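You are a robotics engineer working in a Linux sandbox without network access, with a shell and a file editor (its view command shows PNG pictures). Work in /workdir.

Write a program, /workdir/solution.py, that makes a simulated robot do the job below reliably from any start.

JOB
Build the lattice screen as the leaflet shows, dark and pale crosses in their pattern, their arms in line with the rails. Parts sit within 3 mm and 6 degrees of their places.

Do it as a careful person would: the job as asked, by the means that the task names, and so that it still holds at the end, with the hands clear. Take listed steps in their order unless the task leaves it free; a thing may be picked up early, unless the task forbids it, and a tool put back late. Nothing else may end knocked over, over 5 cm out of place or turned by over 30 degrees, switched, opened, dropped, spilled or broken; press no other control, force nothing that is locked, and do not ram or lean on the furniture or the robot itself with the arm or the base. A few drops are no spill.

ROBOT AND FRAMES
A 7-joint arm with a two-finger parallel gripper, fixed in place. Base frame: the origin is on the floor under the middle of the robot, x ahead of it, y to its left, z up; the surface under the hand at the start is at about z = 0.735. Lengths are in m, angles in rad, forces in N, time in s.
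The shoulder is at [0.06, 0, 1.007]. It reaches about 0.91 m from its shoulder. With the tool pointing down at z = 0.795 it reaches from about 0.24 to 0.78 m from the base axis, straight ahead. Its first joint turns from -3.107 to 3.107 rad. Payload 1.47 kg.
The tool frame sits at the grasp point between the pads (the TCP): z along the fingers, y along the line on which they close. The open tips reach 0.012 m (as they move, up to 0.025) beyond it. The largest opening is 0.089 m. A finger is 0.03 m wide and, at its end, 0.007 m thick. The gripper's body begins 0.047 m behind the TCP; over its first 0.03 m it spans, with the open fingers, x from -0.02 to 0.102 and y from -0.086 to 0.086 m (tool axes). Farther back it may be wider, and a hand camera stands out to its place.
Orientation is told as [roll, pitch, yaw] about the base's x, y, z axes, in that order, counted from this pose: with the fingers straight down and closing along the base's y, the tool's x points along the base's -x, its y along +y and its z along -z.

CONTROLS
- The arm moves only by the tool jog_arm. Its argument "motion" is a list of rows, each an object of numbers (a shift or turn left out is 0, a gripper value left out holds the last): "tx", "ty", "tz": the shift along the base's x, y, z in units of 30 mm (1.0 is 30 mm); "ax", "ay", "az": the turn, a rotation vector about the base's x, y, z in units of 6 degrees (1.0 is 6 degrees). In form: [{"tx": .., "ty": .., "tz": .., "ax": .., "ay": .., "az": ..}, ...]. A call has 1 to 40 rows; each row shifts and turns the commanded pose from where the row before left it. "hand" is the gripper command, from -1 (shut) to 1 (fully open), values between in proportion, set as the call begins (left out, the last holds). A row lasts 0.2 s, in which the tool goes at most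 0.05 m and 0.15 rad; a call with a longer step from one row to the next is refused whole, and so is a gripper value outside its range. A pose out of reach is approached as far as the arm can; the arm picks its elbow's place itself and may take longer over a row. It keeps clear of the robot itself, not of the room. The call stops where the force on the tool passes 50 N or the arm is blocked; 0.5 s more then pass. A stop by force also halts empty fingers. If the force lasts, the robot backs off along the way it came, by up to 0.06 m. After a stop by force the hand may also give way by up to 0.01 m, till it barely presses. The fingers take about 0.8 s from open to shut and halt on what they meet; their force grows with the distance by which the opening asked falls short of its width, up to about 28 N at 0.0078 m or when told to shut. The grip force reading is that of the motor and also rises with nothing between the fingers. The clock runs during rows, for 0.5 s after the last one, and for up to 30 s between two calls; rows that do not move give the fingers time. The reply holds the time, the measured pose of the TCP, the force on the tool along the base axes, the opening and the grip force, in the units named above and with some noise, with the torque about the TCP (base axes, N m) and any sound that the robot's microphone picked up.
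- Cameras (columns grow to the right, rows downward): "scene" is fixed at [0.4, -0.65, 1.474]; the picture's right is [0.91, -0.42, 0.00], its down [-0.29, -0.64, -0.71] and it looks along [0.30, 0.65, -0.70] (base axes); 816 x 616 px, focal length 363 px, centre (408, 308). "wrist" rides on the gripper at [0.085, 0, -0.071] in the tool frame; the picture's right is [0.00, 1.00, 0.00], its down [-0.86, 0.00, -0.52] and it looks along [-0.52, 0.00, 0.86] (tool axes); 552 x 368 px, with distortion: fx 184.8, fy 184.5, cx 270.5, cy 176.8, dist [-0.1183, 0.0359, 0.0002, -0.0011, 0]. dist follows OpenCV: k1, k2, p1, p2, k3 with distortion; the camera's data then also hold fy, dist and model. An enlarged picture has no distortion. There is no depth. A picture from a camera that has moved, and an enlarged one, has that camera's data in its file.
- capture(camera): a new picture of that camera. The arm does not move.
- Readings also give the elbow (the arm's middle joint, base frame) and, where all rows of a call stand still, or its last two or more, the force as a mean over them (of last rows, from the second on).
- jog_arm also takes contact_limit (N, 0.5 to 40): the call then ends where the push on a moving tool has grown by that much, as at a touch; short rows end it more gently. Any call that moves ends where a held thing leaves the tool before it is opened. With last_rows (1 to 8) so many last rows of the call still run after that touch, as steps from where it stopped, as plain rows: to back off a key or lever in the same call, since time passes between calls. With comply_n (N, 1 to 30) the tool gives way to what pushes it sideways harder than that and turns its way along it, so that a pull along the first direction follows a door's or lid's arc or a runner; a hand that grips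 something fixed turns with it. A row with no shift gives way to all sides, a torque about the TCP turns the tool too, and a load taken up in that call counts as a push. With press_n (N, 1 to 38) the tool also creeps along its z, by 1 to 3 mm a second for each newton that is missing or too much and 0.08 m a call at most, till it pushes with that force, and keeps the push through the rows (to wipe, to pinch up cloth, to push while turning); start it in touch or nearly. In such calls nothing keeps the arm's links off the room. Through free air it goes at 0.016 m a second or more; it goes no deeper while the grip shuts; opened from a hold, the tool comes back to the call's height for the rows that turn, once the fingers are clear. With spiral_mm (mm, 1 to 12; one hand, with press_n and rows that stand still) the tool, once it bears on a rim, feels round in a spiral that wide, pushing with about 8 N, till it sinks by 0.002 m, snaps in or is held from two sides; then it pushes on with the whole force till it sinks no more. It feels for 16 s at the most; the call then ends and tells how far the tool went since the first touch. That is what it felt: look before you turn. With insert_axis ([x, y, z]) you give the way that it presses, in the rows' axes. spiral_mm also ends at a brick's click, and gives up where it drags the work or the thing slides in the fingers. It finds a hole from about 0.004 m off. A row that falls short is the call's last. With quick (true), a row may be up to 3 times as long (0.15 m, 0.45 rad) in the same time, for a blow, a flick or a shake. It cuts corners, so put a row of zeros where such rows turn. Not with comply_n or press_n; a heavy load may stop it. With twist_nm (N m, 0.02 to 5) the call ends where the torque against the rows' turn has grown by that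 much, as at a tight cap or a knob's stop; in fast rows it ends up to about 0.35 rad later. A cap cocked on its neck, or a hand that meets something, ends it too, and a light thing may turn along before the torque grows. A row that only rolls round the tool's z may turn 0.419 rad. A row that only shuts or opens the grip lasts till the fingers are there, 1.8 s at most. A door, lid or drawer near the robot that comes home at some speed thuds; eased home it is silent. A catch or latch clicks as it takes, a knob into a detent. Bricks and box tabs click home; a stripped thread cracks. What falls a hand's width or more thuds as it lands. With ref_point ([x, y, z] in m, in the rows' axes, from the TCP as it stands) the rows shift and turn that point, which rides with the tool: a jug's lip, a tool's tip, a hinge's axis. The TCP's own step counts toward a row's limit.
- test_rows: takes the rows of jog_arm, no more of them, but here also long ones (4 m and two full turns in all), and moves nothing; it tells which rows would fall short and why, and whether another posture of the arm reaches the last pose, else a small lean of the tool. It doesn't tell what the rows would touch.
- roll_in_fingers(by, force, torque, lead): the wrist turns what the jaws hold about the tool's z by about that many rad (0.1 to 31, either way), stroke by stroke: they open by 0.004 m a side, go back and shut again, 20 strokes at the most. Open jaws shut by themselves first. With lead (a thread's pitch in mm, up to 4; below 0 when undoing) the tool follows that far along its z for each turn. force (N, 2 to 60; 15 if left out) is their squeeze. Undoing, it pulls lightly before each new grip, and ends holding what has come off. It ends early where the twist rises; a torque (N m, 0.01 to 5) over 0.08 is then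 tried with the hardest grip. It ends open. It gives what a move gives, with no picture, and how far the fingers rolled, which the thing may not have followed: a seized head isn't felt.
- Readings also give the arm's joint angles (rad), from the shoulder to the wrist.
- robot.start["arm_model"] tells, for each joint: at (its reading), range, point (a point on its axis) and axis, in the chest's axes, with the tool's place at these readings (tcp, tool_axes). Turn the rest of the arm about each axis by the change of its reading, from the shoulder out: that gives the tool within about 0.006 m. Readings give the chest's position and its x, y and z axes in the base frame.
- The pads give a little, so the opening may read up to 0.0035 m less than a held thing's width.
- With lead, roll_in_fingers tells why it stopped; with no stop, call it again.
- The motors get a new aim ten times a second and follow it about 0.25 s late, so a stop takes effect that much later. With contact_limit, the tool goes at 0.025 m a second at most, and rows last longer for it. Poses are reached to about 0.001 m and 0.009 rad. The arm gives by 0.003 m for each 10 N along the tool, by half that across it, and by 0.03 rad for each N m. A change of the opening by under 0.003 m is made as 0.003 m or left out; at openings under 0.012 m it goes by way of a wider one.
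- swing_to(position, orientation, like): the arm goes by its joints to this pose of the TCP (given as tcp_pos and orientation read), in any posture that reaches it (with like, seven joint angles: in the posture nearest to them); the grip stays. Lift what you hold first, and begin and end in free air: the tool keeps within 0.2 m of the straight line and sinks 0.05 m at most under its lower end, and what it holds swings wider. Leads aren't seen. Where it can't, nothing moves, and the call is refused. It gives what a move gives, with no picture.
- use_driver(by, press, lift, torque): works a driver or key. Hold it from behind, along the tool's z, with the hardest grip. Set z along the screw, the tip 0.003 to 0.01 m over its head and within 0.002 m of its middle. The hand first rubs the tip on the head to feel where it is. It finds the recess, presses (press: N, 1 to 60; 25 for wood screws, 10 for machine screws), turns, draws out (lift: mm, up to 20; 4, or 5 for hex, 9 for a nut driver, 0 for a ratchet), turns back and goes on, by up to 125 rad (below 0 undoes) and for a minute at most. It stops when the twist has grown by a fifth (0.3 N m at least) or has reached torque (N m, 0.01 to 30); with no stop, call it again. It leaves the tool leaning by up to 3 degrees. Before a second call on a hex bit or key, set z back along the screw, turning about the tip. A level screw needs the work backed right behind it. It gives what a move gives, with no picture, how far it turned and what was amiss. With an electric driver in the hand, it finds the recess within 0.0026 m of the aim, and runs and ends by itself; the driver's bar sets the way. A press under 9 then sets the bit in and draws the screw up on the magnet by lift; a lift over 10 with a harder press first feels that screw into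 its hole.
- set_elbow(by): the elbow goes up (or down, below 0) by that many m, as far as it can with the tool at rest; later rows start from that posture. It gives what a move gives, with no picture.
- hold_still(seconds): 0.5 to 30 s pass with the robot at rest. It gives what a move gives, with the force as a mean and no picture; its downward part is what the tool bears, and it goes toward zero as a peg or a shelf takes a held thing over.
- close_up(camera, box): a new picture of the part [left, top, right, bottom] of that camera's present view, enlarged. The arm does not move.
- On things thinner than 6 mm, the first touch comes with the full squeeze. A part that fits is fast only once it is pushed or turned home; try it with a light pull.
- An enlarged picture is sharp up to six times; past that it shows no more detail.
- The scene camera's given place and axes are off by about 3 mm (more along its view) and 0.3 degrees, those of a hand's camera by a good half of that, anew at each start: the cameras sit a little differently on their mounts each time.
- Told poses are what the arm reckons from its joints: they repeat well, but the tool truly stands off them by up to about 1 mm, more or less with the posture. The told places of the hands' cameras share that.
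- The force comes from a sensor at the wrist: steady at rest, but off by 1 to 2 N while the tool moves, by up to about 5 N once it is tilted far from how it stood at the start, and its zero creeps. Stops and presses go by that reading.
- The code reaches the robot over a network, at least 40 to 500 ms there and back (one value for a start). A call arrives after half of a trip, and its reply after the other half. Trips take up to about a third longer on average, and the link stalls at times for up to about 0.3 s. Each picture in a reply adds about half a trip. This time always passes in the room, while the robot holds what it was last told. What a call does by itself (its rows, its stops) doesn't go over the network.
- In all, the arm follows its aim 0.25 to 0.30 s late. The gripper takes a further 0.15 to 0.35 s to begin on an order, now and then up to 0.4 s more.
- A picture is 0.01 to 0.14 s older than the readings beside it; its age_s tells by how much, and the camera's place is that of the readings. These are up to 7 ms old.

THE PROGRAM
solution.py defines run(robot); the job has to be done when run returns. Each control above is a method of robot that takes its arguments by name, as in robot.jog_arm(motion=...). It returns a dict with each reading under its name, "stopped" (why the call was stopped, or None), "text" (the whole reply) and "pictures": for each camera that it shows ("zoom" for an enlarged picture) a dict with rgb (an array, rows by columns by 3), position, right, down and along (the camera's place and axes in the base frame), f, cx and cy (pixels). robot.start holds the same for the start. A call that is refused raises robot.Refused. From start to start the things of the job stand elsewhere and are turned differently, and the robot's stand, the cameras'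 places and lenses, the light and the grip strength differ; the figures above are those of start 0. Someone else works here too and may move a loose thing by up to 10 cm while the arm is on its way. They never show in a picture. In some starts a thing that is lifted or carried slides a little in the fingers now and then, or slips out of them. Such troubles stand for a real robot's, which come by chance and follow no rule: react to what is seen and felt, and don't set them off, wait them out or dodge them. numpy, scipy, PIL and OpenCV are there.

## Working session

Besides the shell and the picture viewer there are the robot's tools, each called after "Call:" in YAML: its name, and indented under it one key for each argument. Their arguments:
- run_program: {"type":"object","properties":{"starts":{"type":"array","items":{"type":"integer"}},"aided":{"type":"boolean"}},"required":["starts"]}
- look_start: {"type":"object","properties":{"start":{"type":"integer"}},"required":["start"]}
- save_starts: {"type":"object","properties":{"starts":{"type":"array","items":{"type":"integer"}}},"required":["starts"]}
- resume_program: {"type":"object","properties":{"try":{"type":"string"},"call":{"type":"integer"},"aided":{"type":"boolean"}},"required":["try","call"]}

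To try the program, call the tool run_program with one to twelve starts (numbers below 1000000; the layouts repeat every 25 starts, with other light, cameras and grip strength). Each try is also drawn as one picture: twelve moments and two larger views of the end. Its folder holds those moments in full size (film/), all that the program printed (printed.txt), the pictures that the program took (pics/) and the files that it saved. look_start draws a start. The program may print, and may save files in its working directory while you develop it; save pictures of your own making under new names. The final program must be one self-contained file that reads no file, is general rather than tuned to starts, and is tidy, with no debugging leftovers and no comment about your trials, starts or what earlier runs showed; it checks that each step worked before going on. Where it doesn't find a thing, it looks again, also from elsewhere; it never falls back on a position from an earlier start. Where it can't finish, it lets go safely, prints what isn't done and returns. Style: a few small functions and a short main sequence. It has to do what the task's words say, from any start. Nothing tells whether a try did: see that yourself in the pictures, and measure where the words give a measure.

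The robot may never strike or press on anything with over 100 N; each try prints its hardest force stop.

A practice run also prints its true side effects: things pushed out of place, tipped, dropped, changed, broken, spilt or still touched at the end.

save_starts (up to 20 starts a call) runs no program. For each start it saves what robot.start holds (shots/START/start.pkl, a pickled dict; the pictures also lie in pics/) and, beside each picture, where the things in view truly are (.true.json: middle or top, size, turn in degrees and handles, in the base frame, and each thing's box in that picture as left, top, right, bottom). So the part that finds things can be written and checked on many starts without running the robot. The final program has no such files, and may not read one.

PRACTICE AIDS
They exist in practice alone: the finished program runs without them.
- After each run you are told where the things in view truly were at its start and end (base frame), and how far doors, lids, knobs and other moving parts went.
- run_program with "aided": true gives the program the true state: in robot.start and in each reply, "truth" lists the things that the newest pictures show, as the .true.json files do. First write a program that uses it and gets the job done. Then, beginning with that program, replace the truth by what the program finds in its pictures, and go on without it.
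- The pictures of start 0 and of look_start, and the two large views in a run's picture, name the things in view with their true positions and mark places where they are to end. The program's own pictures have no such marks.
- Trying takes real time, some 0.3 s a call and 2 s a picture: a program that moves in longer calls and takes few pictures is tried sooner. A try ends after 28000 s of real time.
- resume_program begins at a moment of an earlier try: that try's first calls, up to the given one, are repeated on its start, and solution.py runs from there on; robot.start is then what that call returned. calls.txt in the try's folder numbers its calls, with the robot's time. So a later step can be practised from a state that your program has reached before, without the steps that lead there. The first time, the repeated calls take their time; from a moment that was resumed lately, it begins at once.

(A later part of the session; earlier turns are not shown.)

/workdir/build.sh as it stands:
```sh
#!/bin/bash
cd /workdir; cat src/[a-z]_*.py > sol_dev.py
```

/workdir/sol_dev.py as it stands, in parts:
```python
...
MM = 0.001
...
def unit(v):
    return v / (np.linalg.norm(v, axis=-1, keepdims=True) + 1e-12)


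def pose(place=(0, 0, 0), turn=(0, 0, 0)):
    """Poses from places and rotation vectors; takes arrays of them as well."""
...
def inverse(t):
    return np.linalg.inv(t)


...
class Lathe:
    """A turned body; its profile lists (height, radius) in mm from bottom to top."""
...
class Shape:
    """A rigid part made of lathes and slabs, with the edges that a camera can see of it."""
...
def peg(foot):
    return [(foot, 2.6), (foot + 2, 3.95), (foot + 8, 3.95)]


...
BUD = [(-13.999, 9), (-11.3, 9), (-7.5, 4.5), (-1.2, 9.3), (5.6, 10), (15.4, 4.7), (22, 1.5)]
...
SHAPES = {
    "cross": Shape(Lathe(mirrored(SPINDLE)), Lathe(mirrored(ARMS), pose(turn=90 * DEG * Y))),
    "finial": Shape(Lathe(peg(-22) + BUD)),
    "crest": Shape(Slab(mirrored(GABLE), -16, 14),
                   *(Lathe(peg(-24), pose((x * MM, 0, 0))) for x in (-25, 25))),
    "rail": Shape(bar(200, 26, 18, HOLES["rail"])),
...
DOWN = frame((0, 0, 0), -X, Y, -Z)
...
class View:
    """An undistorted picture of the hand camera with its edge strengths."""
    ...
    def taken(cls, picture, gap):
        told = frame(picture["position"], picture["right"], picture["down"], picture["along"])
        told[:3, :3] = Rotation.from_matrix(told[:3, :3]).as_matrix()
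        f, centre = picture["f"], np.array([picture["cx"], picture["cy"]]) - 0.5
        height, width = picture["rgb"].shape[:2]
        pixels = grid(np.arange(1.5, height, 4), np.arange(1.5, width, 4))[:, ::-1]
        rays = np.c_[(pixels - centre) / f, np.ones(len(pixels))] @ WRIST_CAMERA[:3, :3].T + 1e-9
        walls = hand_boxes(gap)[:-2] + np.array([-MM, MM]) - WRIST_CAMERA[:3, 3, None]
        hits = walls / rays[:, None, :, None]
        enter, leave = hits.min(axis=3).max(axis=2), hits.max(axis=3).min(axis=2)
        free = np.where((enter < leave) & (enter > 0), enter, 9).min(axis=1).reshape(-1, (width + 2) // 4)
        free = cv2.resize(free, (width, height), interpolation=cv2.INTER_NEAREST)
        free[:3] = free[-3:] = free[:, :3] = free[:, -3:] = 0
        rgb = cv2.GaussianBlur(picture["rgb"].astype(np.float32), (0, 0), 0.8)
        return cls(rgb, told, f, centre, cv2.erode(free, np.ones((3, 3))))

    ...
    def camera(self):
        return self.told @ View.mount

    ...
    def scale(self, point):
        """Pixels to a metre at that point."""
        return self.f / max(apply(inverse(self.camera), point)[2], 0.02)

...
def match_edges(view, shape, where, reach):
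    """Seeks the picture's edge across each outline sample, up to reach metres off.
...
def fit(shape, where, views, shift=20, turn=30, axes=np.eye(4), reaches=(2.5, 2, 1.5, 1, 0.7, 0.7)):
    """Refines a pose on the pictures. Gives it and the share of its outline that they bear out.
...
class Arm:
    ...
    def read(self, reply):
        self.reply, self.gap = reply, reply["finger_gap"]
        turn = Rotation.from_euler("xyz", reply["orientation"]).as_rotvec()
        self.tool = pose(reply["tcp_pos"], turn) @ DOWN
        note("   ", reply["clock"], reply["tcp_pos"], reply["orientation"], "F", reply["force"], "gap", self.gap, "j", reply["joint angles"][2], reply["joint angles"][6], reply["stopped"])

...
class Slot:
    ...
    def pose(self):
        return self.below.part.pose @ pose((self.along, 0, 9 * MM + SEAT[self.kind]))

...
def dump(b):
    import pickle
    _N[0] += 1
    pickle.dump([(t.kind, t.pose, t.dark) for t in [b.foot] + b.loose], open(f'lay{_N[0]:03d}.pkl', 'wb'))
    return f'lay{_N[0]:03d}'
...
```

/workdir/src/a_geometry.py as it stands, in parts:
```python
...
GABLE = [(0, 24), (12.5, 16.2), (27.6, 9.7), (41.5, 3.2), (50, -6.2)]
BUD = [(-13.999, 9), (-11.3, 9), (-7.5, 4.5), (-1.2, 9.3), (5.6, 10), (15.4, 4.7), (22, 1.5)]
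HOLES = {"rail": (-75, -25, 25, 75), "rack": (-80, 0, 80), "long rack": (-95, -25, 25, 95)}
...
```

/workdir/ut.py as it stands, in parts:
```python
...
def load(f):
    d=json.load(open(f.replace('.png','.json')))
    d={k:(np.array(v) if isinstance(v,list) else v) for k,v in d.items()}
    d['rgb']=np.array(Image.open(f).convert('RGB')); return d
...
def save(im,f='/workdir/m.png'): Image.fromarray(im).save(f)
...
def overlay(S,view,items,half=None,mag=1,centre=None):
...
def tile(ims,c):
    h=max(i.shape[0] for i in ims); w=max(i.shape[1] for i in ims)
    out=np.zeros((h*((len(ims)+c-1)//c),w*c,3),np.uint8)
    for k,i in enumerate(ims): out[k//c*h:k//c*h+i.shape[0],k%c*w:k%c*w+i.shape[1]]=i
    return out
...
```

```bash
cd /workdir; cat > t_fin2.py <<'EOF'
import sol_dev as S, ut, glob, numpy as np, pickle, json
from sol_dev import *
mounts={'011_start0':[-1.17,.48,-1.16,-1.07,-1,-1.63],'011_start6':[-.99,.07,-.84,.19,-.81,3.93]}
F={'011_start0':[(0.5359,0.378,0.766),(0.5117,0.0158,0.766),(0.6158,0.2986,0.770)],'011_start6':[(0.6613,0.1115,0.766),(0.8355,0.2901,0.766)]}
sets=[]
for run,ps in F.items():
    m=np.array(mounts[run])*1e-3; M=pose(m[:3],m[3:])
    fs=sorted(glob.glob(f'runs/{run}/pics/*_zoom.json'))
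    for p in ps:
        vs=[]
        for f in fs:
            c=json.load(open(f)); d=np.array(p)-c['position']; z=d@c['along']
            if z<0.05: continue
            u=c['cx']+c['f']*(d@c['right'])/z; v=c['cy']+c['f']*(d@c['down'])/z
            sc=c['f']/z
            if 60<u<490 and 60<v<310 and sc>2200:
                V=View.taken(ut.load(f.replace('.json','.png')),0.032); V.told=V.told@M
                T,s=fit(SHAPES['finial'],pose(p),[V],1,1)
                if s>0.6 and np.linalg.norm(T[:3,3]-p)<0.003: vs.append(V); print(run,p,f[-13:-10],round(sc),round(s,2),((T[:3,3]-p)*1000).round(1),'along',np.round(c['along'],2))
        sets.append((pose(p),vs))
pickle.dump(sets,open('fin_sets.pkl','wb'))
EOF
python t_fin2.py
```

```text
011_start0 (0.5359, 0.378, 0.766) 100 6291 0.84 [-0.1 -0.   0.3] along [-0.36 -0.36 -0.86]
011_start0 (0.5359, 0.378, 0.766) 104 8544 0.87 [-0.  -0.   0.6] along [-0.36 -0.37 -0.86]
011_start0 (0.5117, 0.0158, 0.766) 533 4134 0.76 [ 0.1 -0.  -0. ] along [-0.37  0.36 -0.86]
011_start0 (0.5117, 0.0158, 0.766) 850 6317 0.78 [ 0.1  0.1 -0.2] along [-0.44 -0.25 -0.86]
011_start0 (0.5117, 0.0158, 0.766) 853 8544 0.8 [0.6 0.  0.8] along [-0.44 -0.26 -0.86]
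011_start0 (0.6158, 0.2986, 0.77) 118 6601 0.81 [ 0.1  0.  -0.1] along [-0.37 -0.34 -0.86]
011_start0 (0.6158, 0.2986, 0.77) 634 6308 0.85 [-0.  -0.2 -0.2] along [-0.37 -0.36 -0.85]
011_start0 (0.6158, 0.2986, 0.77) 637 8594 0.83 [0.4 0.2 0.6] along [-0.36 -0.36 -0.86]
011_start6 (0.6613, 0.1115, 0.766) 754 6326 0.82 [ 0.  -0.1  0.4] along [-0.43 -0.27 -0.86]
011_start6 (0.6613, 0.1115, 0.766) 757 8553 0.86 [0.1 0.  0.3] along [-0.44 -0.27 -0.86]
011_start6 (0.8355, 0.2901, 0.766) 773 6276 0.71 [-0.   0.5  0.3] along [-0.03 -0.   -1.  ]
011_start6 (0.8355, 0.2901, 0.766) 777 8497 0.87 [0.3 0.4 1. ] along [-0.03 -0.   -1.  ]
```

```bash
cd /workdir; cat > t_fin3.py <<'EOF'
import sol_dev as S, ut, glob, numpy as np, pickle, json
from sol_dev import *
sets=pickle.load(open('fin_sets.pkl','rb'))
H=[-7.5,-5,-2.5,0,3,6,9,12,15.5,19,22]
def b(p): return Shape(Lathe(peg(-22)+[(-13.999,p[0]),(p[1],p[0])]+list(zip(H,p[2:]))))
p=np.r_[9,-11.3,np.interp(H,*np.array(BUD).T)]
def score(p):
    sh=b(p); a=n=0
    for T,vs in sets:
        for v in vs:
            _,_,o,c=match_edges(v,sh,T,1.0*MM); s=max(0.3*MM*v.scale(T[:3,3]),0.7)
            a+=(c*np.exp(-(o/s)**2)).sum(); n+=len(o)
    return a/n
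for st in (0.4,0.25,0.12):
    for rep in range(2):
        sh=b(p); sets[:]=[(fit(sh,T,vs,(1,1,0.3),0.3,reaches=(1.5,1,0.7,0.7))[0],vs) for T,vs in sets]; best=score(p)
        for i in range(len(p)):
            for d in (st,-st):
                q=p.copy(); q[i]+=d; s=score(q)
                if s>best+2e-4: best,p=s,q; break
    print(st,round(best,3),p.round(2).tolist(),flush=True)
for T,vs in sets: print(T[:3,3].round(4))
ut.save(ut.tile([ut.overlay(S,v,[(b(p),T)],0.02,400) for T,vs in sets for v in vs[-2:]],5))
EOF
time python t_fin3.py
```

```text
0.4 0.743 [9.0, -10.9, 4.1, 6.8, 8.71, 9.42, 10.13, 10.18, 8.96, 6.94, 4.65, 2.95, 1.5]
0.25 0.758 [9.0, -10.9, 4.1, 6.8, 8.71, 9.42, 9.88, 10.18, 8.96, 6.94, 4.65, 2.95, 1.5]
0.12 0.768 [9.0, -11.02, 4.1, 6.68, 8.83, 9.54, 9.76, 10.18, 8.96, 6.94, 4.77, 2.95, 1.5]
[0.5358 0.378  0.7664]
[0.5122 0.0158 0.7665]
[0.6159 0.2985 0.7699]
[0.6611 0.1113 0.7657]
[0.8356 0.2904 0.7655]
real	0m7.618s
user	0m7.865s
sys	0m0.072s
```

View /workdir/m.png

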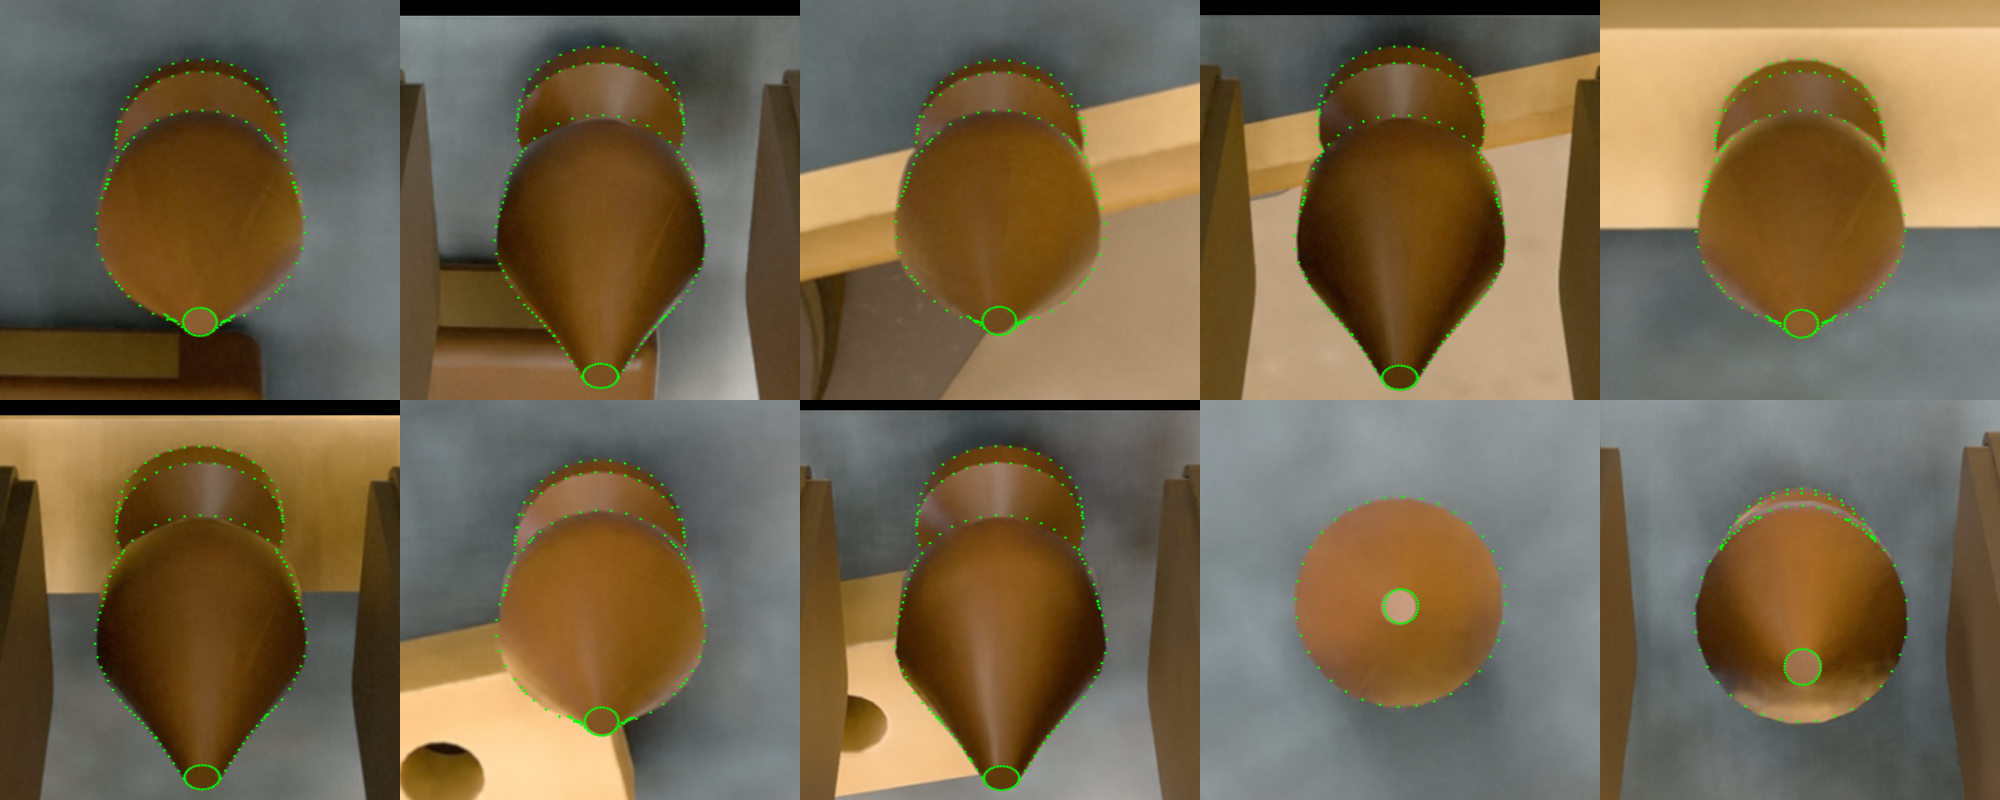

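```bash
cd /workdir; cat > t_fin4.py <<'EOF'
import sol_dev as S, ut, glob, numpy as np, pickle, json
from sol_dev import *
sets=pickle.load(open('fin_sets.pkl','rb'))
for name,B in (('old',BUD),('new',[(-13.999, 9), (-11, 9), (-7.5, 4.2), (-2.5, 8.8), (0, 9.5), (6, 10.15), (9, 8.95), (15.5, 4.7), (22, 1.5)]),
   ('new2',[(-13.999, 9), (-11, 9), (-7.5, 4.2), (-2.5, 8.8), (0, 9.6), (6, 10.2), (9, 9), (15.5, 4.9), (22, 1.6)])):
    sh=Shape(Lathe(peg(-22)+B)); out=[]
    for T,vs in sets:
        for v in vs:
            W,s=fit(sh,T,[v],8,3,reaches=(3,2.5,2,1.5,1,1,.7,.7)); ray=unit(T[:3,3]-v.camera[:3,3]); out.append((round((W-T)[:3,3]@ray*1000,1),round(s,2)))
    print(name,np.array(out).T)
EOF
python t_fin4.py
```

```text
old [[-4.6  -0.8  -0.2   0.3  -2.8  -0.3   0.9  -1.2  -3.5  -1.3  -0.9  -2.  ]
 [ 0.89  0.87  0.76  0.78  0.82  0.81  0.85  0.84  0.85  0.84  0.71  0.89]]
new [[-0.7   1.3   0.   -0.3  -0.3   0.2   0.5   0.4   0.2   0.5   1.9  -0.2 ]
 [ 0.9   0.81  0.83  0.81  0.86  0.83  0.88  0.83  0.89  0.84  0.71  0.89]]
new2 [[0.5  3.5  0.8  0.7  0.6  1.4  1.7  1.5  0.9  1.9  3.   0.9 ]
 [0.9  0.8  0.81 0.79 0.85 0.81 0.84 0.82 0.85 0.84 0.71 0.85]]
```

```bash
cd /workdir; python - <<'EOF'
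import re
p='src/a_geometry.py'; s=open(p).read()
s=s.replace("BUD = [(-13.999, 9), (-11.3, 9), (-7.5, 4.5), (-1.2, 9.3), (5.6, 10), (15.4, 4.7), (22, 1.5)]","BUD = [(-13.999, 9), (-11, 9), (-7.5, 4.2), (-2.5, 8.8), (0, 9.5), (6, 10.15), (9, 8.95), (15.5, 4.7), (22, 1.5)]")
open(p,'w').write(s)
EOF
grep -h -E "held (cross|crest|rail)|lowered|MISHAP|MISFIT" runs/011_start6/log.txt | cut -c1-170
```

```text
51 held cross 0.77 [ 0.3 -0.  -0.5] [-1.4  0.  -0.1] slid 0.77 [ 0.4 -0.  -0.7] [-1.4 -0.1 -0. ]
51 held cross 0.67 [-0.  -0.   0.1] [-0.1 -0.1 -0. ] slid 0.67 [ 0.  -0.  -0.2] [-0.  -0.7 -0. ]
51 lowered, high by 6.7 False [0.0003 0.0003 0.0067]
51 lowered, high by 6.8 False [0.0004 0.0004 0.0068]
52 held cross 0.67 [ 0.  -0.  -0.1] [ 0.4 -0.4 -0.1] slid 0.67 [ 0.2 -0.  -0.6] [ 0.4 -1.1 -0.1]
52 lowered, high by 6.2 False [ 0.0005 -0.0002  0.0062]
52 lowered, high by 6.5 False [0.0006 0.0001 0.0065]
52 held cross 0.65 [-0.2 -0.3 -0.1] [-0.3 -0.2  0.2] slid 0.65 [-0.1 -0.3 -0.4] [-0.3 -0.9  0.2]
52 lowered, high by 0.2 False [0.0001 0.0005 0.0002]
52 MISFIT dark cross 0.6 0.1 [0.4537 0.4964 0.8037]
54 held cross 0.78 [ 0.1 -0.  -0.2] [1.  0.3 0.1] slid 0.78 [ 0.2 -0.  -0.3] [1.  0.2 0.1]
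54 held cross 0.57 [-0.2 -0.2 -0.4] [-0.1  0.2 -0.1] slid 0.58 [-0.2 -0.2 -0.5] [-0.1  0.2 -0.1]
54 lowered, high by 5.8 False [-0.0004 -0.      0.0058]
54 lowered, high by 0.3 True [0.0001 0.0004 0.0003]
55 held cross 0.59 [0.  0.2 0. ] [-0.   0.1 -0. ] slid 0.28 [ 6.4  0.  -2.9] [-0.1 10.9 -0.2]
55 lowered, high by 0.5 False [-0.     -0.0001  0.0005]
55 MISFIT cross 0.5 0.1 [0.4888 0.4613 0.8036]
56 held cross 0.8 [-0.1 -0.1 -0.3] [1.9 0.  0. ] slid 0.81 [-0.1 -0.1 -0.3] [ 1.9 -0.   0. ]
57 held cross 0.67 [ 0.3 -0.1  0.2] [-0.2 -0.  -0.1] slid 0.67 [ 0.4 -0.1  0.3] [-0.1  0.3 -0.1]
57 lowered, high by 0.2 False [-0.     -0.0003  0.0002]
57 MISFIT cross 0.4 0.2 [0.5247 0.4257 0.8036]
58 held cross 0.78 [-0.4 -0.2  0.5] [ 0.8  0.4 -0. ] slid 0.78 [-0.5 -0.2  0.6] [ 0.8  0.5 -0. ]
59 held cross 0.64 [0.1 0.3 0.1] [-0.   0.1 -0.1] slid 0.63 [ 0.1  0.3 -0.1] [-0.  -0.2 -0.1]
59 lowered, high by -0.1 False [ 0.     -0.0004 -0.0001]
59 MISFIT dark cross 0.3 0.1 [0.5599 0.3904 0.8036]
59 MISFIT dark cross 0.3 0.1 [0.4537 0.4966 0.8036]
59 MISFIT cross 0.3 0.2 [0.489  0.4616 0.8036]
59 MISFIT cross 0.4 0.1 [0.5246 0.4257 0.8035]
59 MISFIT dark cross 0.5 0.1 [0.5601 0.3903 0.8035]
60 held rail 0.79 [ 0.2 -0.2 -0.1] [-0.  -0.  -0.1] slid 0.79 [ 0.2 -0.2 -0.1] [-0.  -0.  -0.1]
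61 held rail 0.87 [-0.4  0.   0.2] [ 0. -0.  0.] slid 0.87 [-0.4  0.   0.2] [ 0. -0.  0.]
61 lowered, high by 0.2 False [-0.0001 -0.0002  0.0002]
61 MISFIT rail 0.3 0.3 [0.5065 0.4438 0.8384]
62 held cross 0.78 [-0.  -0.2 -0.4] [ 0.8 -0.1  0. ] slid 0.78 [ 0.  -0.2 -0.4] [ 0.8 -0.2  0. ]
63 held cross 0.65 [ 0.   0.2 -0.1] [ 0.1  0.3 -0. ] slid 0.65 [ 0.2  0.2 -0.3] [ 0.   0.  -0.1]
63 lowered, high by 0.6 False [ 0.0001 -0.0002  0.0006]
63 MISFIT cross 0.5 0.3 [0.4535 0.4964 0.8737]
64 held cross 0.59 [-0.1 -0.1 -0.7] [-1.   0.2  0.8] slid 0.59 [ 0.1 -0.1 -1. ] [-0.9  0.   1.3]
65 held cross 0.49 [-0.2  0.1 -0.3] [0.  0.1 0.1] slid 0.5 [ 0.   0.1 -0.5] [ 0.  -0.1  0.5]
65 lowered, high by 0.3 False [0.0003 0.0007 0.0003]
65 MISFIT dark cross 0.7 0.9 [0.4894 0.4614 0.8738]
66 held cross 0.83 [-0.5  0.2  0.4] [ 0.4  0.2 -0. ] slid 0.83 [-0.6  0.2  0.6] [ 0.4  0.4 -0. ]
67 held cross 0.65 [-0.1 -0.1  0. ] [-0.1  0.2 -0.1] slid 0.62 [-0.  -0.1 -0.5] [-0.1 -1.1 -0. ]
67 lowered, high by 0.4 False [-0.0001 -0.001   0.0004]
67 MISFIT dark cross 0.6 0.3 [0.5245 0.4255 0.8732]
68 held cross 0.8 [ 0.  -0.3 -0.3] [2.3 0.  0.1] slid 0.8 [ 0.  -0.3 -0.4] [ 2.3 -0.1  0.1]
69 held cross 0.68 [-0.  -0.1 -0.1] [-0.1  0.3 -0. ] slid 0.68 [ 0.  -0.1 -0.3] [-0.1  0.1 -0. ]
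69 lowered, high by 0.4 False [0.0012 0.0003 0.0004]
69 MISFIT cross 0.6 0.1 [0.5604 0.3911 0.8736]
69 MISFIT cross 0.7 0.1 [0.4537 0.4966 0.8739]
69 MISFIT dark cross 0.8 1.2 [0.4894 0.4615 0.8739]
70 MISFIT dark cross 1.0 0.2 [0.5248 0.4255 0.8738]
70 MISFIT cross 0.8 0.2 [0.5604 0.3909 0.8738]
75 MISHAP the arm did not reach its aim: stopped in row 4: the held thing left the tool; the commanded pose is now the measured one
76 MISFIT cross 0.6 0.2 [0.4535 0.4965 0.8738]
76 MISFIT dark cross 0.6 1.6 [0.4894 0.4615 0.8737]
76 MISFIT dark cross 0.9 0.2 [0.5248 0.4256 0.8737]
76 MISFIT cross 0.7 0.1 [0.5605 0.3909 0.8736]
98 MISHAP the rail is not in the fingers
98 MISFIT cross 0.8 0.3 [0.4536 0.4964 0.8739]
98 MISFIT dark cross 0.7 1.7 [0.4894 0.4614 0.8738]
98 MISFIT dark cross 0.9 0.2 [0.5248 0.4255 0.8737]
98 MISFIT cross 0.6 0.2 [0.5605 0.3908 0.8736]
119 held rail 0.27 [-0.1 -0.  -0. ] [ 0.1 -0.1 -0.1] slid 0.18 [ 6.8 -0.  -1. ] [  0.  -15.3   0.1]
119 held rail 0.26 [-0.1  0.1 -0. ] [ 0.3 -0.5  0.2] slid 0.23 [ 6.5  0.5 -1.1] [  0.4 -14.8   0.5]
119 lowered, high by 2.0 False [-0.0003  0.0005  0.0022]
120 held rail 0.9 [-0.1  0.1 -0.1] [ 0.  -0.1  0.2] slid 0.9 [-0.1  0.2 -0.1] [ 0.  -0.1  0.2]
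121 held rail 0.9 [ 0.   0.1 -0.1] [ 0. -0. -0.] slid 0.9 [ 0.   0.1 -0.1] [ 0. -0. -0.]
121 lowered, high by 0.4 False [0.0001 0.     0.0004]
121 MISFIT rail 0.4 0.1 [0.5067 0.4436 0.9085]
122 held cross 0.76 [ 0.4 -0.4 -0.3] [-2.2 -0.  -0. ] slid 0.5 [ 1.4 -0.1 -1.1] [-1.1  1.7 -0.6]
122 held cross 0.69 [0.1 0.2 0. ] [ 0.1 -0.1  0.1] slid 0.69 [ 0.2  0.2 -0. ] [ 0.1 -0.1  0.1]
122 lowered, high by 0.1 False [-0.0003  0.0002  0.0001]
123 MISFIT dark cross 0.7 0.4 [0.4533 0.4968 0.9435]
124 held cross 0.8 [ 0.2 -0.  -0.1] [ 1.4 -0.3  0.1] slid 0.8 [ 0.3 -0.  -0.2] [ 1.4 -0.3  0.1]
124 held cross 0.68 [-0.1 -0.2 -0. ] [-0.   0.2 -0.2] slid 0.68 [-0.  -0.2 -0.1] [ 0.   0.1 -0.2]
124 lowered, high by -0.1 False [-0.0001 -0.0004 -0.0001]
125 MISFIT cross 0.5 0.1 [0.4889 0.4613 0.9437]
132 held cross 0.77 [-0.2 -0.3 -0.3] [-0.  -0.2  0.2] slid 0.78 [-0.1 -0.3 -0.4] [ 0.  -0.1  0.2]
142 held cross 0.8 [0.1 0.4 0. ] [-0.  -0.1 -0. ] slid 0.81 [ 0.4  0.4 -0.2] [-0. -0. -0.]
142 lowered, high by 1.8 False [-0.0007 -0.001   0.0017]
144 held cross 0.77 [0.5 0.  0. ] [-1.4  2.4 -1.6] slid 0.77 [ 0.6  0.  -0.1] [-1.5  2.2 -1.7]
145 held cross 0.72 [ 0.1  0.1 -0. ] [-0.2  0.1 -0.3] slid 0.71 [ 0.3  0.1 -0.3] [-0.3 -0.4 -0.3]
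145 lowered, high by -0.1 False [-0.0011  0.0008  0.    ]
146 held cross 0.76 [-0.1 -0.  -0. ] [-0.9  0.1  0.1] slid 0.76 [-0.1 -0.  -0.1] [-0.9  0.1  0.1]
147 held cross 0.62 [0.2 0.2 0.1] [-0.  -0.1  0.2] slid 0.63 [0.2 0.2 0.1] [-0.   0.   0.2]
147 lowered, high by 0.4 False [0.0013 0.0008 0.0004]
147 MISFIT cross 0.5 0.2 [0.5251 0.4262 0.9435]
148 held cross 0.83 [ 0.1 -0.2  0.5] [ 0.1  0.4 -0.3] slid 0.83 [ 0.1 -0.2  0.5] [ 0.1  0.4 -0.3]
149 held cross 0.68 [-0.2  0.1  0. ] [-0.   0.3  0. ] slid 0.68 [-0.4  0.1  0.2] [-0.1  0.3 -0. ]
149 lowered, high by 0.6 False [-0.0001  0.0004  0.0006]
149 MISFIT dark cross 0.8 0.2 [0.5595 0.3913 0.9435]
150 MISFIT dark cross 0.8 0.5 [0.4531 0.4971 0.9434]
150 MISFIT cross 0.9 0.4 [0.4887 0.4618 0.9438]
150 MISFIT cross 0.6 0.2 [0.5249 0.4266 0.9437]
150 MISFIT dark cross 0.5 0.2 [0.5598 0.3914 0.9434]
155 held rail 0.94 [-0.1 -0.1  0.1] [-0.2  0.1  0. ] slid 0.94 [-0.3 -0.1  0.3] [-0.1  0.   0. ]
155 held rail 0.93 [0.1 0.2 0. ] [ 0.2 -0.1 -0. ] slid 0.93 [0.1 0.2 0. ] [ 0.  -0.1 -0. ]
155 lowered, high by -0.2 False [ 0.0013  0.0003 -0.0002]
156 held rail 0.9 [ 0.1 -0.2 -0.5] [-0.  -0.1 -0.3] slid 0.9 [ 0.1 -0.2 -0.6] [ 0.  -0.1 -0.3]
157 held rail 0.53 [0.1 0.2 0.3] [ 0.  -1.5  0.1] slid 0.87 [0.2 0.3 2.6] [ 0.   0.1 -0. ]
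157 lowered, high by 8.6 False [0.0016 0.0006 0.0086]
157 lowered, high by 8.7 False [0.0012 0.001  0.0087]
158 held rail 0.85 [-0.3 -0.1 -0.1] [-0.  -0.1  0.1] slid 0.86 [-0.4 -0.1 -0.1] [ 0.  -0.1  0.1]
158 lowered, high by 0.5 False [ 0.     -0.      0.0005]
158 MISFIT rail 0.5 0.3 [0.5066 0.4441 0.9783]
159 held crest 0.63 [ 0.   0.1 -0.2] [-0.  -0.2  0.3] slid 0.45 [-4.6  0.2 14.1] [-0.  28.6  0.1]
160 held crest 0.29 [ 0.1 -0.2  0.1] [-0.1  0.3 -0. ] slid 0.37 [-4.9 -0.5 11.6] [-0.   7.8  0.1]
160 held crest 0.41 [-0.   0.1  0. ] [ 0.1 -0.6  0.1] slid 0.46 [ 3.8  0.1 -2.1] [  0.1 -17.2   0.2]
160 held crest 0.43 [-0.1 -0.2  0.1] [ 0.1  1.1 -0.2] slid 0.38 [ 0.2 -0.3 -7. ] [ 0.1 11.  -0.1]
160 lowered, high by 6.0 False [ 0.0006 -0.      0.006 ]
160 lowered, high by 5.4 False [-0.0001  0.0008  0.0054]
161 held crest 0.3 [0.1 0.3 0. ] [-0.   0.5  0.2] slid 0.26 [3.  0.4 5.3] [ -0.1 -14.6   0.2]
161 lowered, high by 5.9 False [ 0.0002 -0.0007  0.0058]
161 lowered, high by 5.2 False [0.0001 0.0003 0.0051]
161 held crest 0.43 [ 0.1  0.2 -0. ] [0.  0.1 0.2] slid 0.32 [-10.9   0.4  -1.4] [-0.1  9.1  0.3]
161 lowered, high by 5.7 False [ 0.0002 -0.0009  0.0057]
161 lowered, high by 0.8 True [0.0002 0.0006 0.0008]
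162 held crest 0.39 [ 0.1 -0.2  0. ] [-0.  -0.   0.1] slid 0.43 [ 0.2 -0.1  2. ] [ 0.  -3.2  0.1]
162 lowered, high by 6.1 False [0.0009 0.0002 0.0061]
162 lowered, high by 5.8 False [0.0003 0.     0.0058]
162 held crest 0.39 [ 0.  0. -0.] [ 0.1 -0.6  0.1] slid 0.31 [-11.3   0.2  -1.2] [0.  9.4 0. ]
162 lowered, high by 1.6 False [0.0003 0.0006 0.0016]
162 MISFIT crest 0.1 0.5 [0.5066 0.4445 1.0032]
167 lowered, high by 0.9 False [ 0.0009 -0.0004  0.0009]
167 MISFIT finial 0.6 0.2 [0.4537 0.4971 1.0011]
169 lowered, high by 0.9 False [0.0014 0.0012 0.0009]
169 MISFIT finial 1.0 0.3 [0.5603 0.3917 1.0018]
169 MISFIT crest 0.6 0.4 [0.5067 0.4445 1.0033]
169 MISFIT finial 0.8 0.2 [0.4539 0.497  1.0013]
170 MISFIT finial 1.2 0.1 [0.5606 0.3915 1.0018]
```

```bash
cd /workdir; grep -A1 -E "held crest|119 held rail" runs/011_start6/log.txt | grep -E "fit[0-9]+" | cut -c1-100 | head -12; cat mont.py
```

```text
119 fit085
119 fit086
159 fit144
160 fit145
160 fit146
160 fit147
161 fit149
161 fit151
162 fit153
162 fit155
import sys,glob
import os; os.path.exists("m.png") and os.remove("m.png")
from PIL import Image,ImageDraw
# mont.py cols width files...
c=int(sys.argv[1]); w=int(sys.argv[2]); fs=sys.argv[3:]
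ims=[Image.open(f).convert('RGB') for f in fs]
ims=[m.resize((w,int(m.height*w/m.width)),Image.LANCZOS) for m in ims]
h=max(m.height for m in ims)
W=Image.new('RGB',(w*c,h*((len(ims)+c-1)//c)))
for i,m in enumerate(ims):
    ImageDraw.Draw(m).text((3,3),'/'.join(fs[i].split('/')[-3::2])[-30:],fill=(0,255,0)); W.paste(m,((i%c)*w,(i//c)*h))
W.save('/workdir/m.png')
```

```bash
cd /workdir; python mont.py 3 552 runs/011_start6/fit{085,086,144,145,147,155}.jpg
```

```text
(no output)
```

View /workdir/m.png

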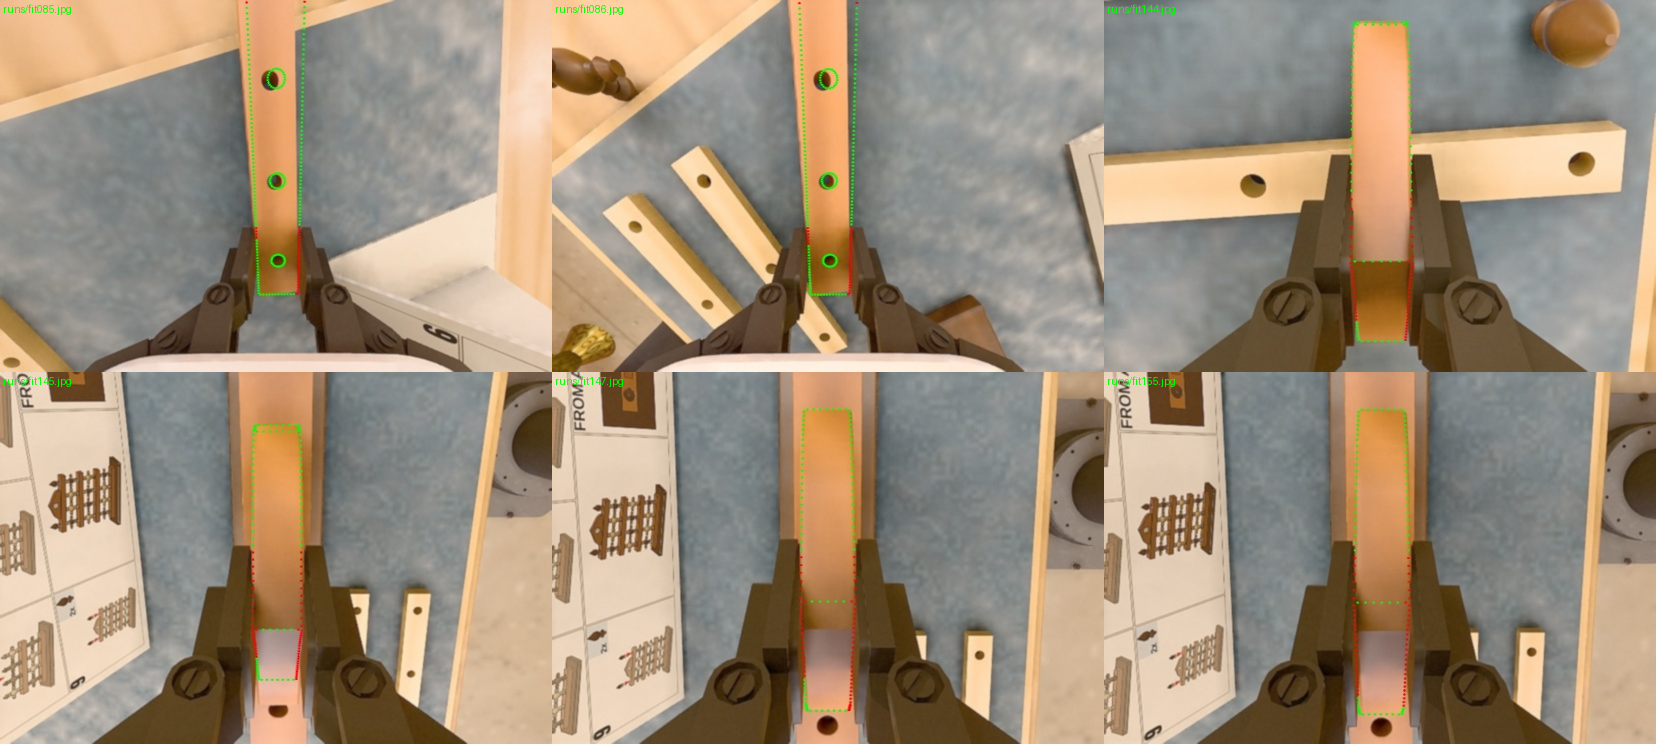

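```bash
cd /workdir; grep -n -B3 -A1 -E "held crest" runs/011_start6/log.txt | cut -c1-170 | head -24; grep -n "PICK crest" -A9 runs/011_start6/log.txt | cut -c1-170; python - <<'EOF'
import json,glob
for f in sorted(glob.glob('/workdir/runs/011_start6/pics/*_zoom.json'))[-36:-14]:
    c=json.load(open(f)); print(f[-13:-10],c['position'],round(c['f']))
EOF
```

```text
763-158     1071.4 [0.7574, 0.3017, 0.7888] [-0.007, 0.258, -2.43] F [-0.9, 0.1, 0.1] gap 0.0281 j 0.059 -0.361 None
764-158     1072.6 [0.7574, 0.3017, 0.7888] [-0.007, 0.258, -2.43] F [-0.7, 0.0, 0.2] gap 0.014 j 0.059 -0.361 None
765-158     1074.1 [0.7579, 0.3021, 0.8105] [-0.007, 0.26, -2.43] F [-1.1, 0.2, -0.2] gap 0.014 j 0.059 -0.358 None
766:159 held crest 0.63 [ 0.   0.1 -0.2] [-0.  -0.2  0.3] slid 0.45 [-4.6  0.2 14.1] [-0.  28.6  0.1]
767-159 fit144
768-159     1083.2 [0.5033, 0.4464, 1.039] [-0.003, 0.268, 2.355] F [-1.3, 0.0, 0.2] gap 0.014 j -0.155 1.648 None
769-159     1084.1 [0.5035, 0.4462, 1.0387] [-0.003, 0.268, 2.355] F [-1.1, 0.1, 0.0] gap 0.014 j -0.155 1.648 None
770-159     1085.0 [0.5026, 0.4476, 1.0395] [-0.003, 0.268, 2.355] F [-0.9, 0.1, -0.1] gap 0.014 j -0.154 1.648 None
771:160 held crest 0.29 [ 0.1 -0.2  0.1] [-0.1  0.3 -0. ] slid 0.37 [-4.9 -0.5 11.6] [-0.   7.8  0.1]
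772-160 fit145
773-160     1086.7 [0.5062, 0.4435, 1.0533] [-0.004, 0.129, 2.363] F [-0.7, 0.2, -0.5] gap 0.014 j -0.117 1.58 None
774-160     1087.6 [0.5062, 0.4435, 1.0529] [-0.004, 0.129, 2.363] F [-0.6, 0.3, -0.4] gap 0.014 j -0.117 1.58 None
775:160 held crest 0.41 [-0.   0.1  0. ] [ 0.1 -0.6  0.1] slid 0.46 [ 3.8  0.1 -2.1] [  0.1 -17.2   0.2]
776-160 fit146
777-160     1090.0 [0.4986, 0.4518, 1.0481] [-0.003, 0.431, 2.362] F [-1.2, 0.2, 0.3] gap 0.014 j -0.197 1.691 None
778-160     1090.9 [0.4987, 0.4518, 1.0481] [-0.003, 0.429, 2.362] F [-1.2, 0.0, 0.4] gap 0.014 j -0.197 1.691 None
779:160 held crest 0.43 [-0.1 -0.2  0.1] [ 0.1  1.1 -0.2] slid 0.38 [ 0.2 -0.3 -7. ] [ 0.1 11.  -0.1]
780-160 fit147
--
787-160     1098.5 [0.4991, 0.4509, 1.0488] [0.007, 0.408, 2.354] F [-1.6, 0.2, 0.5] gap 0.014 j -0.241 1.672 None
788-161     1099.8 [0.4987, 0.45, 1.0486] [0.007, 0.408, 2.356] F [-1.8, 0.5, 0.2] gap 0.014 j -0.241 1.672 None
789-161     1100.7 [0.4988, 0.45, 1.0486] [0.007, 0.408, 2.356] F [-1.6, 0.5, 0.2] gap 0.014 j -0.241 1.672 None
790:161 held crest 0.3 [0.1 0.3 0. ] [-0.   0.5  0.2] slid 0.26 [3.  0.4 5.3] [ -0.1 -14.6   0.2]
791-161 fit149
755:158 PICK crest False [0.7614 0.3049 0.7719] firm True cost 0.27 0.014 0.028 slant 15
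756-158     1059.0 [0.5067, 0.4436, 1.0473] [0.007, 0.002, 2.36] F [0.1, 0.5, -0.2] gap 0.0281 j -0.175 1.52 None
757-158     1065.4 [0.7468, 0.2926, 0.8411] [0.007, 0.263, -2.428] F [-1.2, 0.0, 0.1] gap 0.0281 j 0.052 -0.36 None
758-158     1066.4 [0.7467, 0.2926, 0.8414] [0.007, 0.263, -2.428] F [-1.0, 0.0, 0.2] gap 0.0281 j 0.051 -0.36 None
759-158 refine crest 0.93 [-0.2  0.1  0. ] [0.4 0.7 0. ] fit142
760-158     1067.6 [0.751, 0.2952, 0.8225] [-0.007, 0.258, -2.431] F [-0.9, -0.1, 0.0] gap 0.0281 j 0.059 -0.365 None
761-158     1070.1 [0.7573, 0.3017, 0.7886] [-0.007, 0.258, -2.43] F [-0.8, -0.1, 0.2] gap 0.0281 j 0.059 -0.361 None
762-158 refine crest 0.9 [ 0.   0.  -0.1] [-0.1 -0.   0. ] fit143
763-158     1071.4 [0.7574, 0.3017, 0.7888] [-0.007, 0.258, -2.43] F [-0.9, 0.1, 0.1] gap 0.0281 j 0.059 -0.361 None
764-158     1072.6 [0.7574, 0.3017, 0.7888] [-0.007, 0.258, -2.43] F [-0.7, 0.0, 0.2] gap 0.014 j 0.059 -0.361 None
645 [0.5252, 0.3321, 1.1317] 448
648 [0.3946, 0.4643, 1.1319] 446
652 [0.7264, 0.224, 0.9006] 219
655 [0.7263, 0.2238, 0.8454] 197
659 [0.7264, 0.2231, 0.8669] 197
662 [0.7108, 0.2422, 0.8645] 197
668 [0.7115, 0.2433, 0.8903] 205
672 [0.7415, 0.2168, 0.9002] 281
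675 [0.7408, 0.2166, 0.8448] 216
679 [0.7403, 0.2156, 0.8669] 217
682 [0.5675, 0.3837, 1.091] 216
689 [0.5675, 0.3844, 1.093] 219
694 [0.5667, 0.3838, 1.1186] 273
698 [0.7945, 0.3338, 0.9328] 566
701 [0.8063, 0.3426, 0.8795] 434
706 [0.807, 0.3428, 0.9018] 436
710 [0.5466, 0.4025, 1.1314] 392
713 [0.5589, 0.3902, 1.1348] 418
716 [0.5321, 0.4182, 1.1488] 421
723 [0.5339, 0.4149, 1.1481] 423
730 [0.5343, 0.4156, 1.148] 425
737 [0.5351, 0.4175, 1.148] 423
```

```bash
cd /workdir; ./build.sh; cat > t_crest.py <<'EOF'
import sol_dev as S, ut, glob, numpy as np, pickle, json
from sol_dev import *
m=np.array([-.99,.07,-.84,.19,-.81,3.93])*1e-3; View.mount=pose(m[:3],m[3:])
def V(n,g=0.014): return View.taken(ut.load(f'runs/011_start6/pics/{n}_zoom.png'),g)
def tool(p,o): return pose(p,Rotation.from_euler('xyz',o).as_rotvec())@DOWN
sh=SHAPES['crest']
t0=tool([0.7574, 0.3017, 0.7888],[-0.007, 0.258, -2.43])
C=pose((0.7614,0.3049,0.7719),-2.43*Z); C,s=fit(sh,C,[V(698,0.028),V(701,0.028)],2,3); print(s)
H=inverse(t0)@C
t1=tool([0.7579, 0.3021, 0.8105],[-0.007, 0.26, -2.43]); W,s=fit(sh,t1@H,[V(706)],0.6,(0.7,3,0.7),t1); H=inverse(t1)@W; print(s)
cams=inverse(t1)@V(706).told
ims=[]
for n in (706,710,713,716):
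    v=V(n); t=v.told@inverse(cams)
    ims.append(ut.overlay(S,v,[(sh,t@H)],mag=1.5)[:,200:630])
ut.save(ut.tile(ims,4))
EOF
python t_crest.py
```

```text
0.9042230528152395
0.6304666410264133
```

View /workdir/m.png

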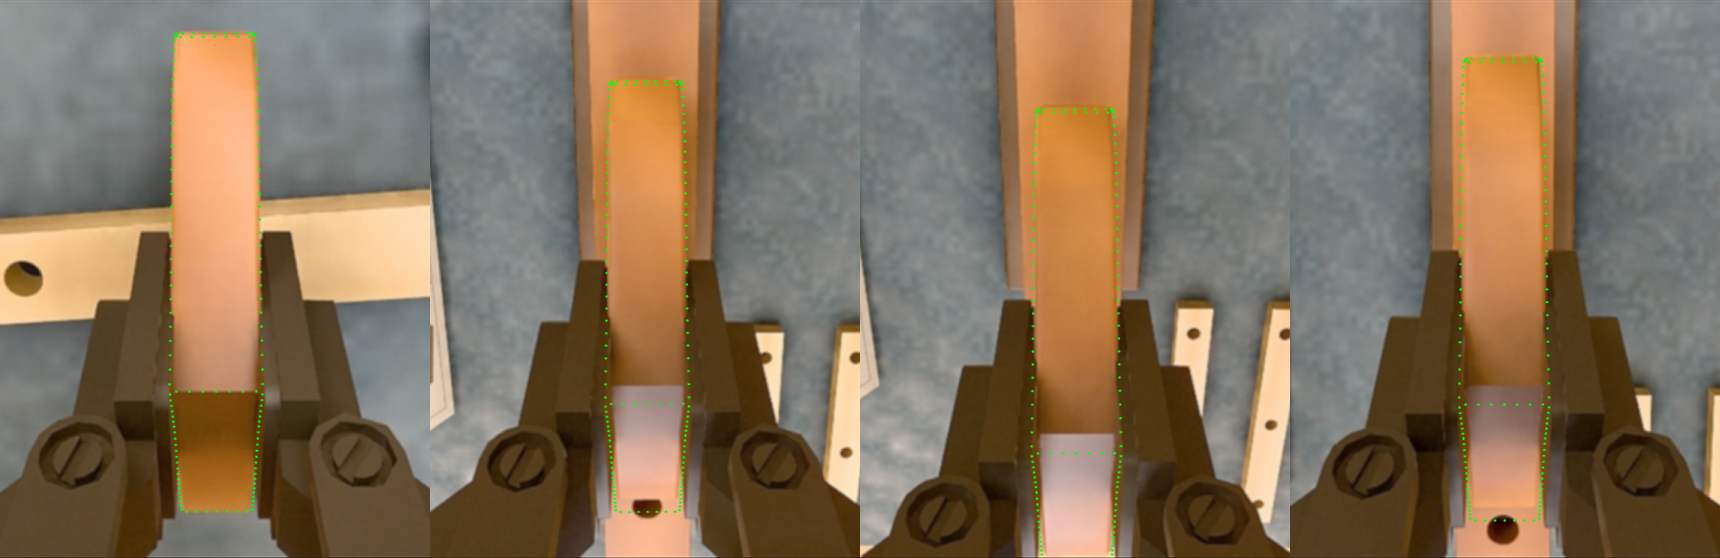

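```bash
cd /workdir; for d in runs/009_start0 runs/011_start0 runs/011_start6 runs/011_start8; do echo $d; ls -l --time-style=full-iso $d/pics | awk 'NR==2{print $7,$9} END{print $7,$9}'; stat -c '%w %y %n' $d $d/log.txt $d/calls.txt; tail -1 $d/calls.txt; awk '{print $4}' $d/calls.txt | sort | uniq -c; tail -1 $d/log.txt | cut -c1-50; done; nproc; free -g | head -2
```

```text
runs/009_start0
00:00:00.000000000 000_scene.json
00:00:00.000000000 996_zoom.png
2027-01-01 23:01:49.054742718 +0000 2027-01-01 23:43:19.862847777 +0000 runs/009_start0
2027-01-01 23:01:50.042742760 +0000 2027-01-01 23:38:41.926483971 +0000 runs/009_start0/log.txt
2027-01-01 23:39:42.794838621 +0000 1970-01-01 00:00:00.000000000 +0000 runs/009_start0/calls.txt
1340 1759.7 s close_up
    348 close_up
    989 jog_arm
      3 set_elbow
180 refine crest 0.94 [ 0.4 -0.9  0.2] [ 0.2  0.5 
runs/011_start0
00:00:00.000000000 000_scene.json
00:00:00.000000000 872_zoom.png
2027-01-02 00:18:43.390937343 +0000 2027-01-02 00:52:08.707021924 +0000 runs/011_start0
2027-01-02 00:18:44.102937374 +0000 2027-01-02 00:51:38.547368892 +0000 runs/011_start0/log.txt
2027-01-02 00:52:08.623021921 +0000 1970-01-01 00:00:00.000000000 +0000 runs/011_start0/calls.txt
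815 1345.0 s close_up
    240 close_up
    569 jog_arm
      5 set_elbow
      1 swing_to
156 MISFIT finial 0.5 0.1 [0.4549 0.3538 1.002 ]
runs/011_start6
00:00:00.000000000 000_scene.json
00:00:00.000000000 795_zoom.png
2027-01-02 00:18:46.746937485 +0000 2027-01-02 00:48:05.211011654 +0000 runs/011_start6
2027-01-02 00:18:47.470937516 +0000 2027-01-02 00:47:37.177684401 +0000 runs/011_start6/log.txt
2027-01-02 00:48:04.931011642 +0000 1970-01-01 00:00:00.000000000 +0000 runs/011_start6/calls.txt
741 1224.6 s close_up
    227 close_up
    509 jog_arm
      4 set_elbow
      1 swing_to
170 MISFIT finial 1.2 0.1 [0.5606 0.3915 1.0018]
runs/011_start8
00:00:00.000000000 000_scene.json
00:00:00.000000000 642_zoom.png
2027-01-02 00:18:46.446937472 +0000 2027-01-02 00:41:10.722994172 +0000 runs/011_start8
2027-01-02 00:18:47.178937503 +0000 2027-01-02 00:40:35.691030741 +0000 runs/011_start8/log.txt
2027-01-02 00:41:10.670994169 +0000 1970-01-01 00:00:00.000000000 +0000 runs/011_start8/calls.txt
594 878.7 s jog_arm
    204 close_up
    381 jog_arm
      8 set_elbow
      1 swing_to
159     878.7 [0.4205, 0.2368, 0.8595] [-0.032, 0.
2
               total        used        free      shared  buff/cache   available
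Mem:               3           0           3           0           0           3
```

```bash
cd /workdir; for d in runs/005_start* runs/010_start*; do stat -c '%w %y %n' $d | awk '{print substr($2,1,8),substr($5,1,8),$7}'; done; free -m | head -2
```

```text
22:18:55 22:20:09 runs/005_start0
22:19:29 22:20:28 runs/005_start1
22:18:55 22:19:58 runs/005_start10
22:19:28 22:20:46 runs/005_start11
22:19:30 22:20:43 runs/005_start2
22:19:11 22:20:31 runs/005_start3
22:18:55 22:20:10 runs/005_start4
22:19:13 22:20:26 runs/005_start5
22:19:10 22:19:23 runs/005_start6
22:18:54 22:20:08 runs/005_start7
22:19:29 22:20:34 runs/005_start8
22:19:10 22:20:28 runs/005_start9
23:58:01 00:03:06 runs/010_start1
23:58:22 00:01:24 runs/010_start2
23:58:23 00:01:41 runs/010_start5
23:58:02 23:58:21 runs/010_start6
23:58:02 00:02:58 runs/010_start8
23:58:02 23:58:20 runs/010_start9
               total        used        free      shared  buff/cache   available
Mem:            3984         331        3593          13         283        3653
```

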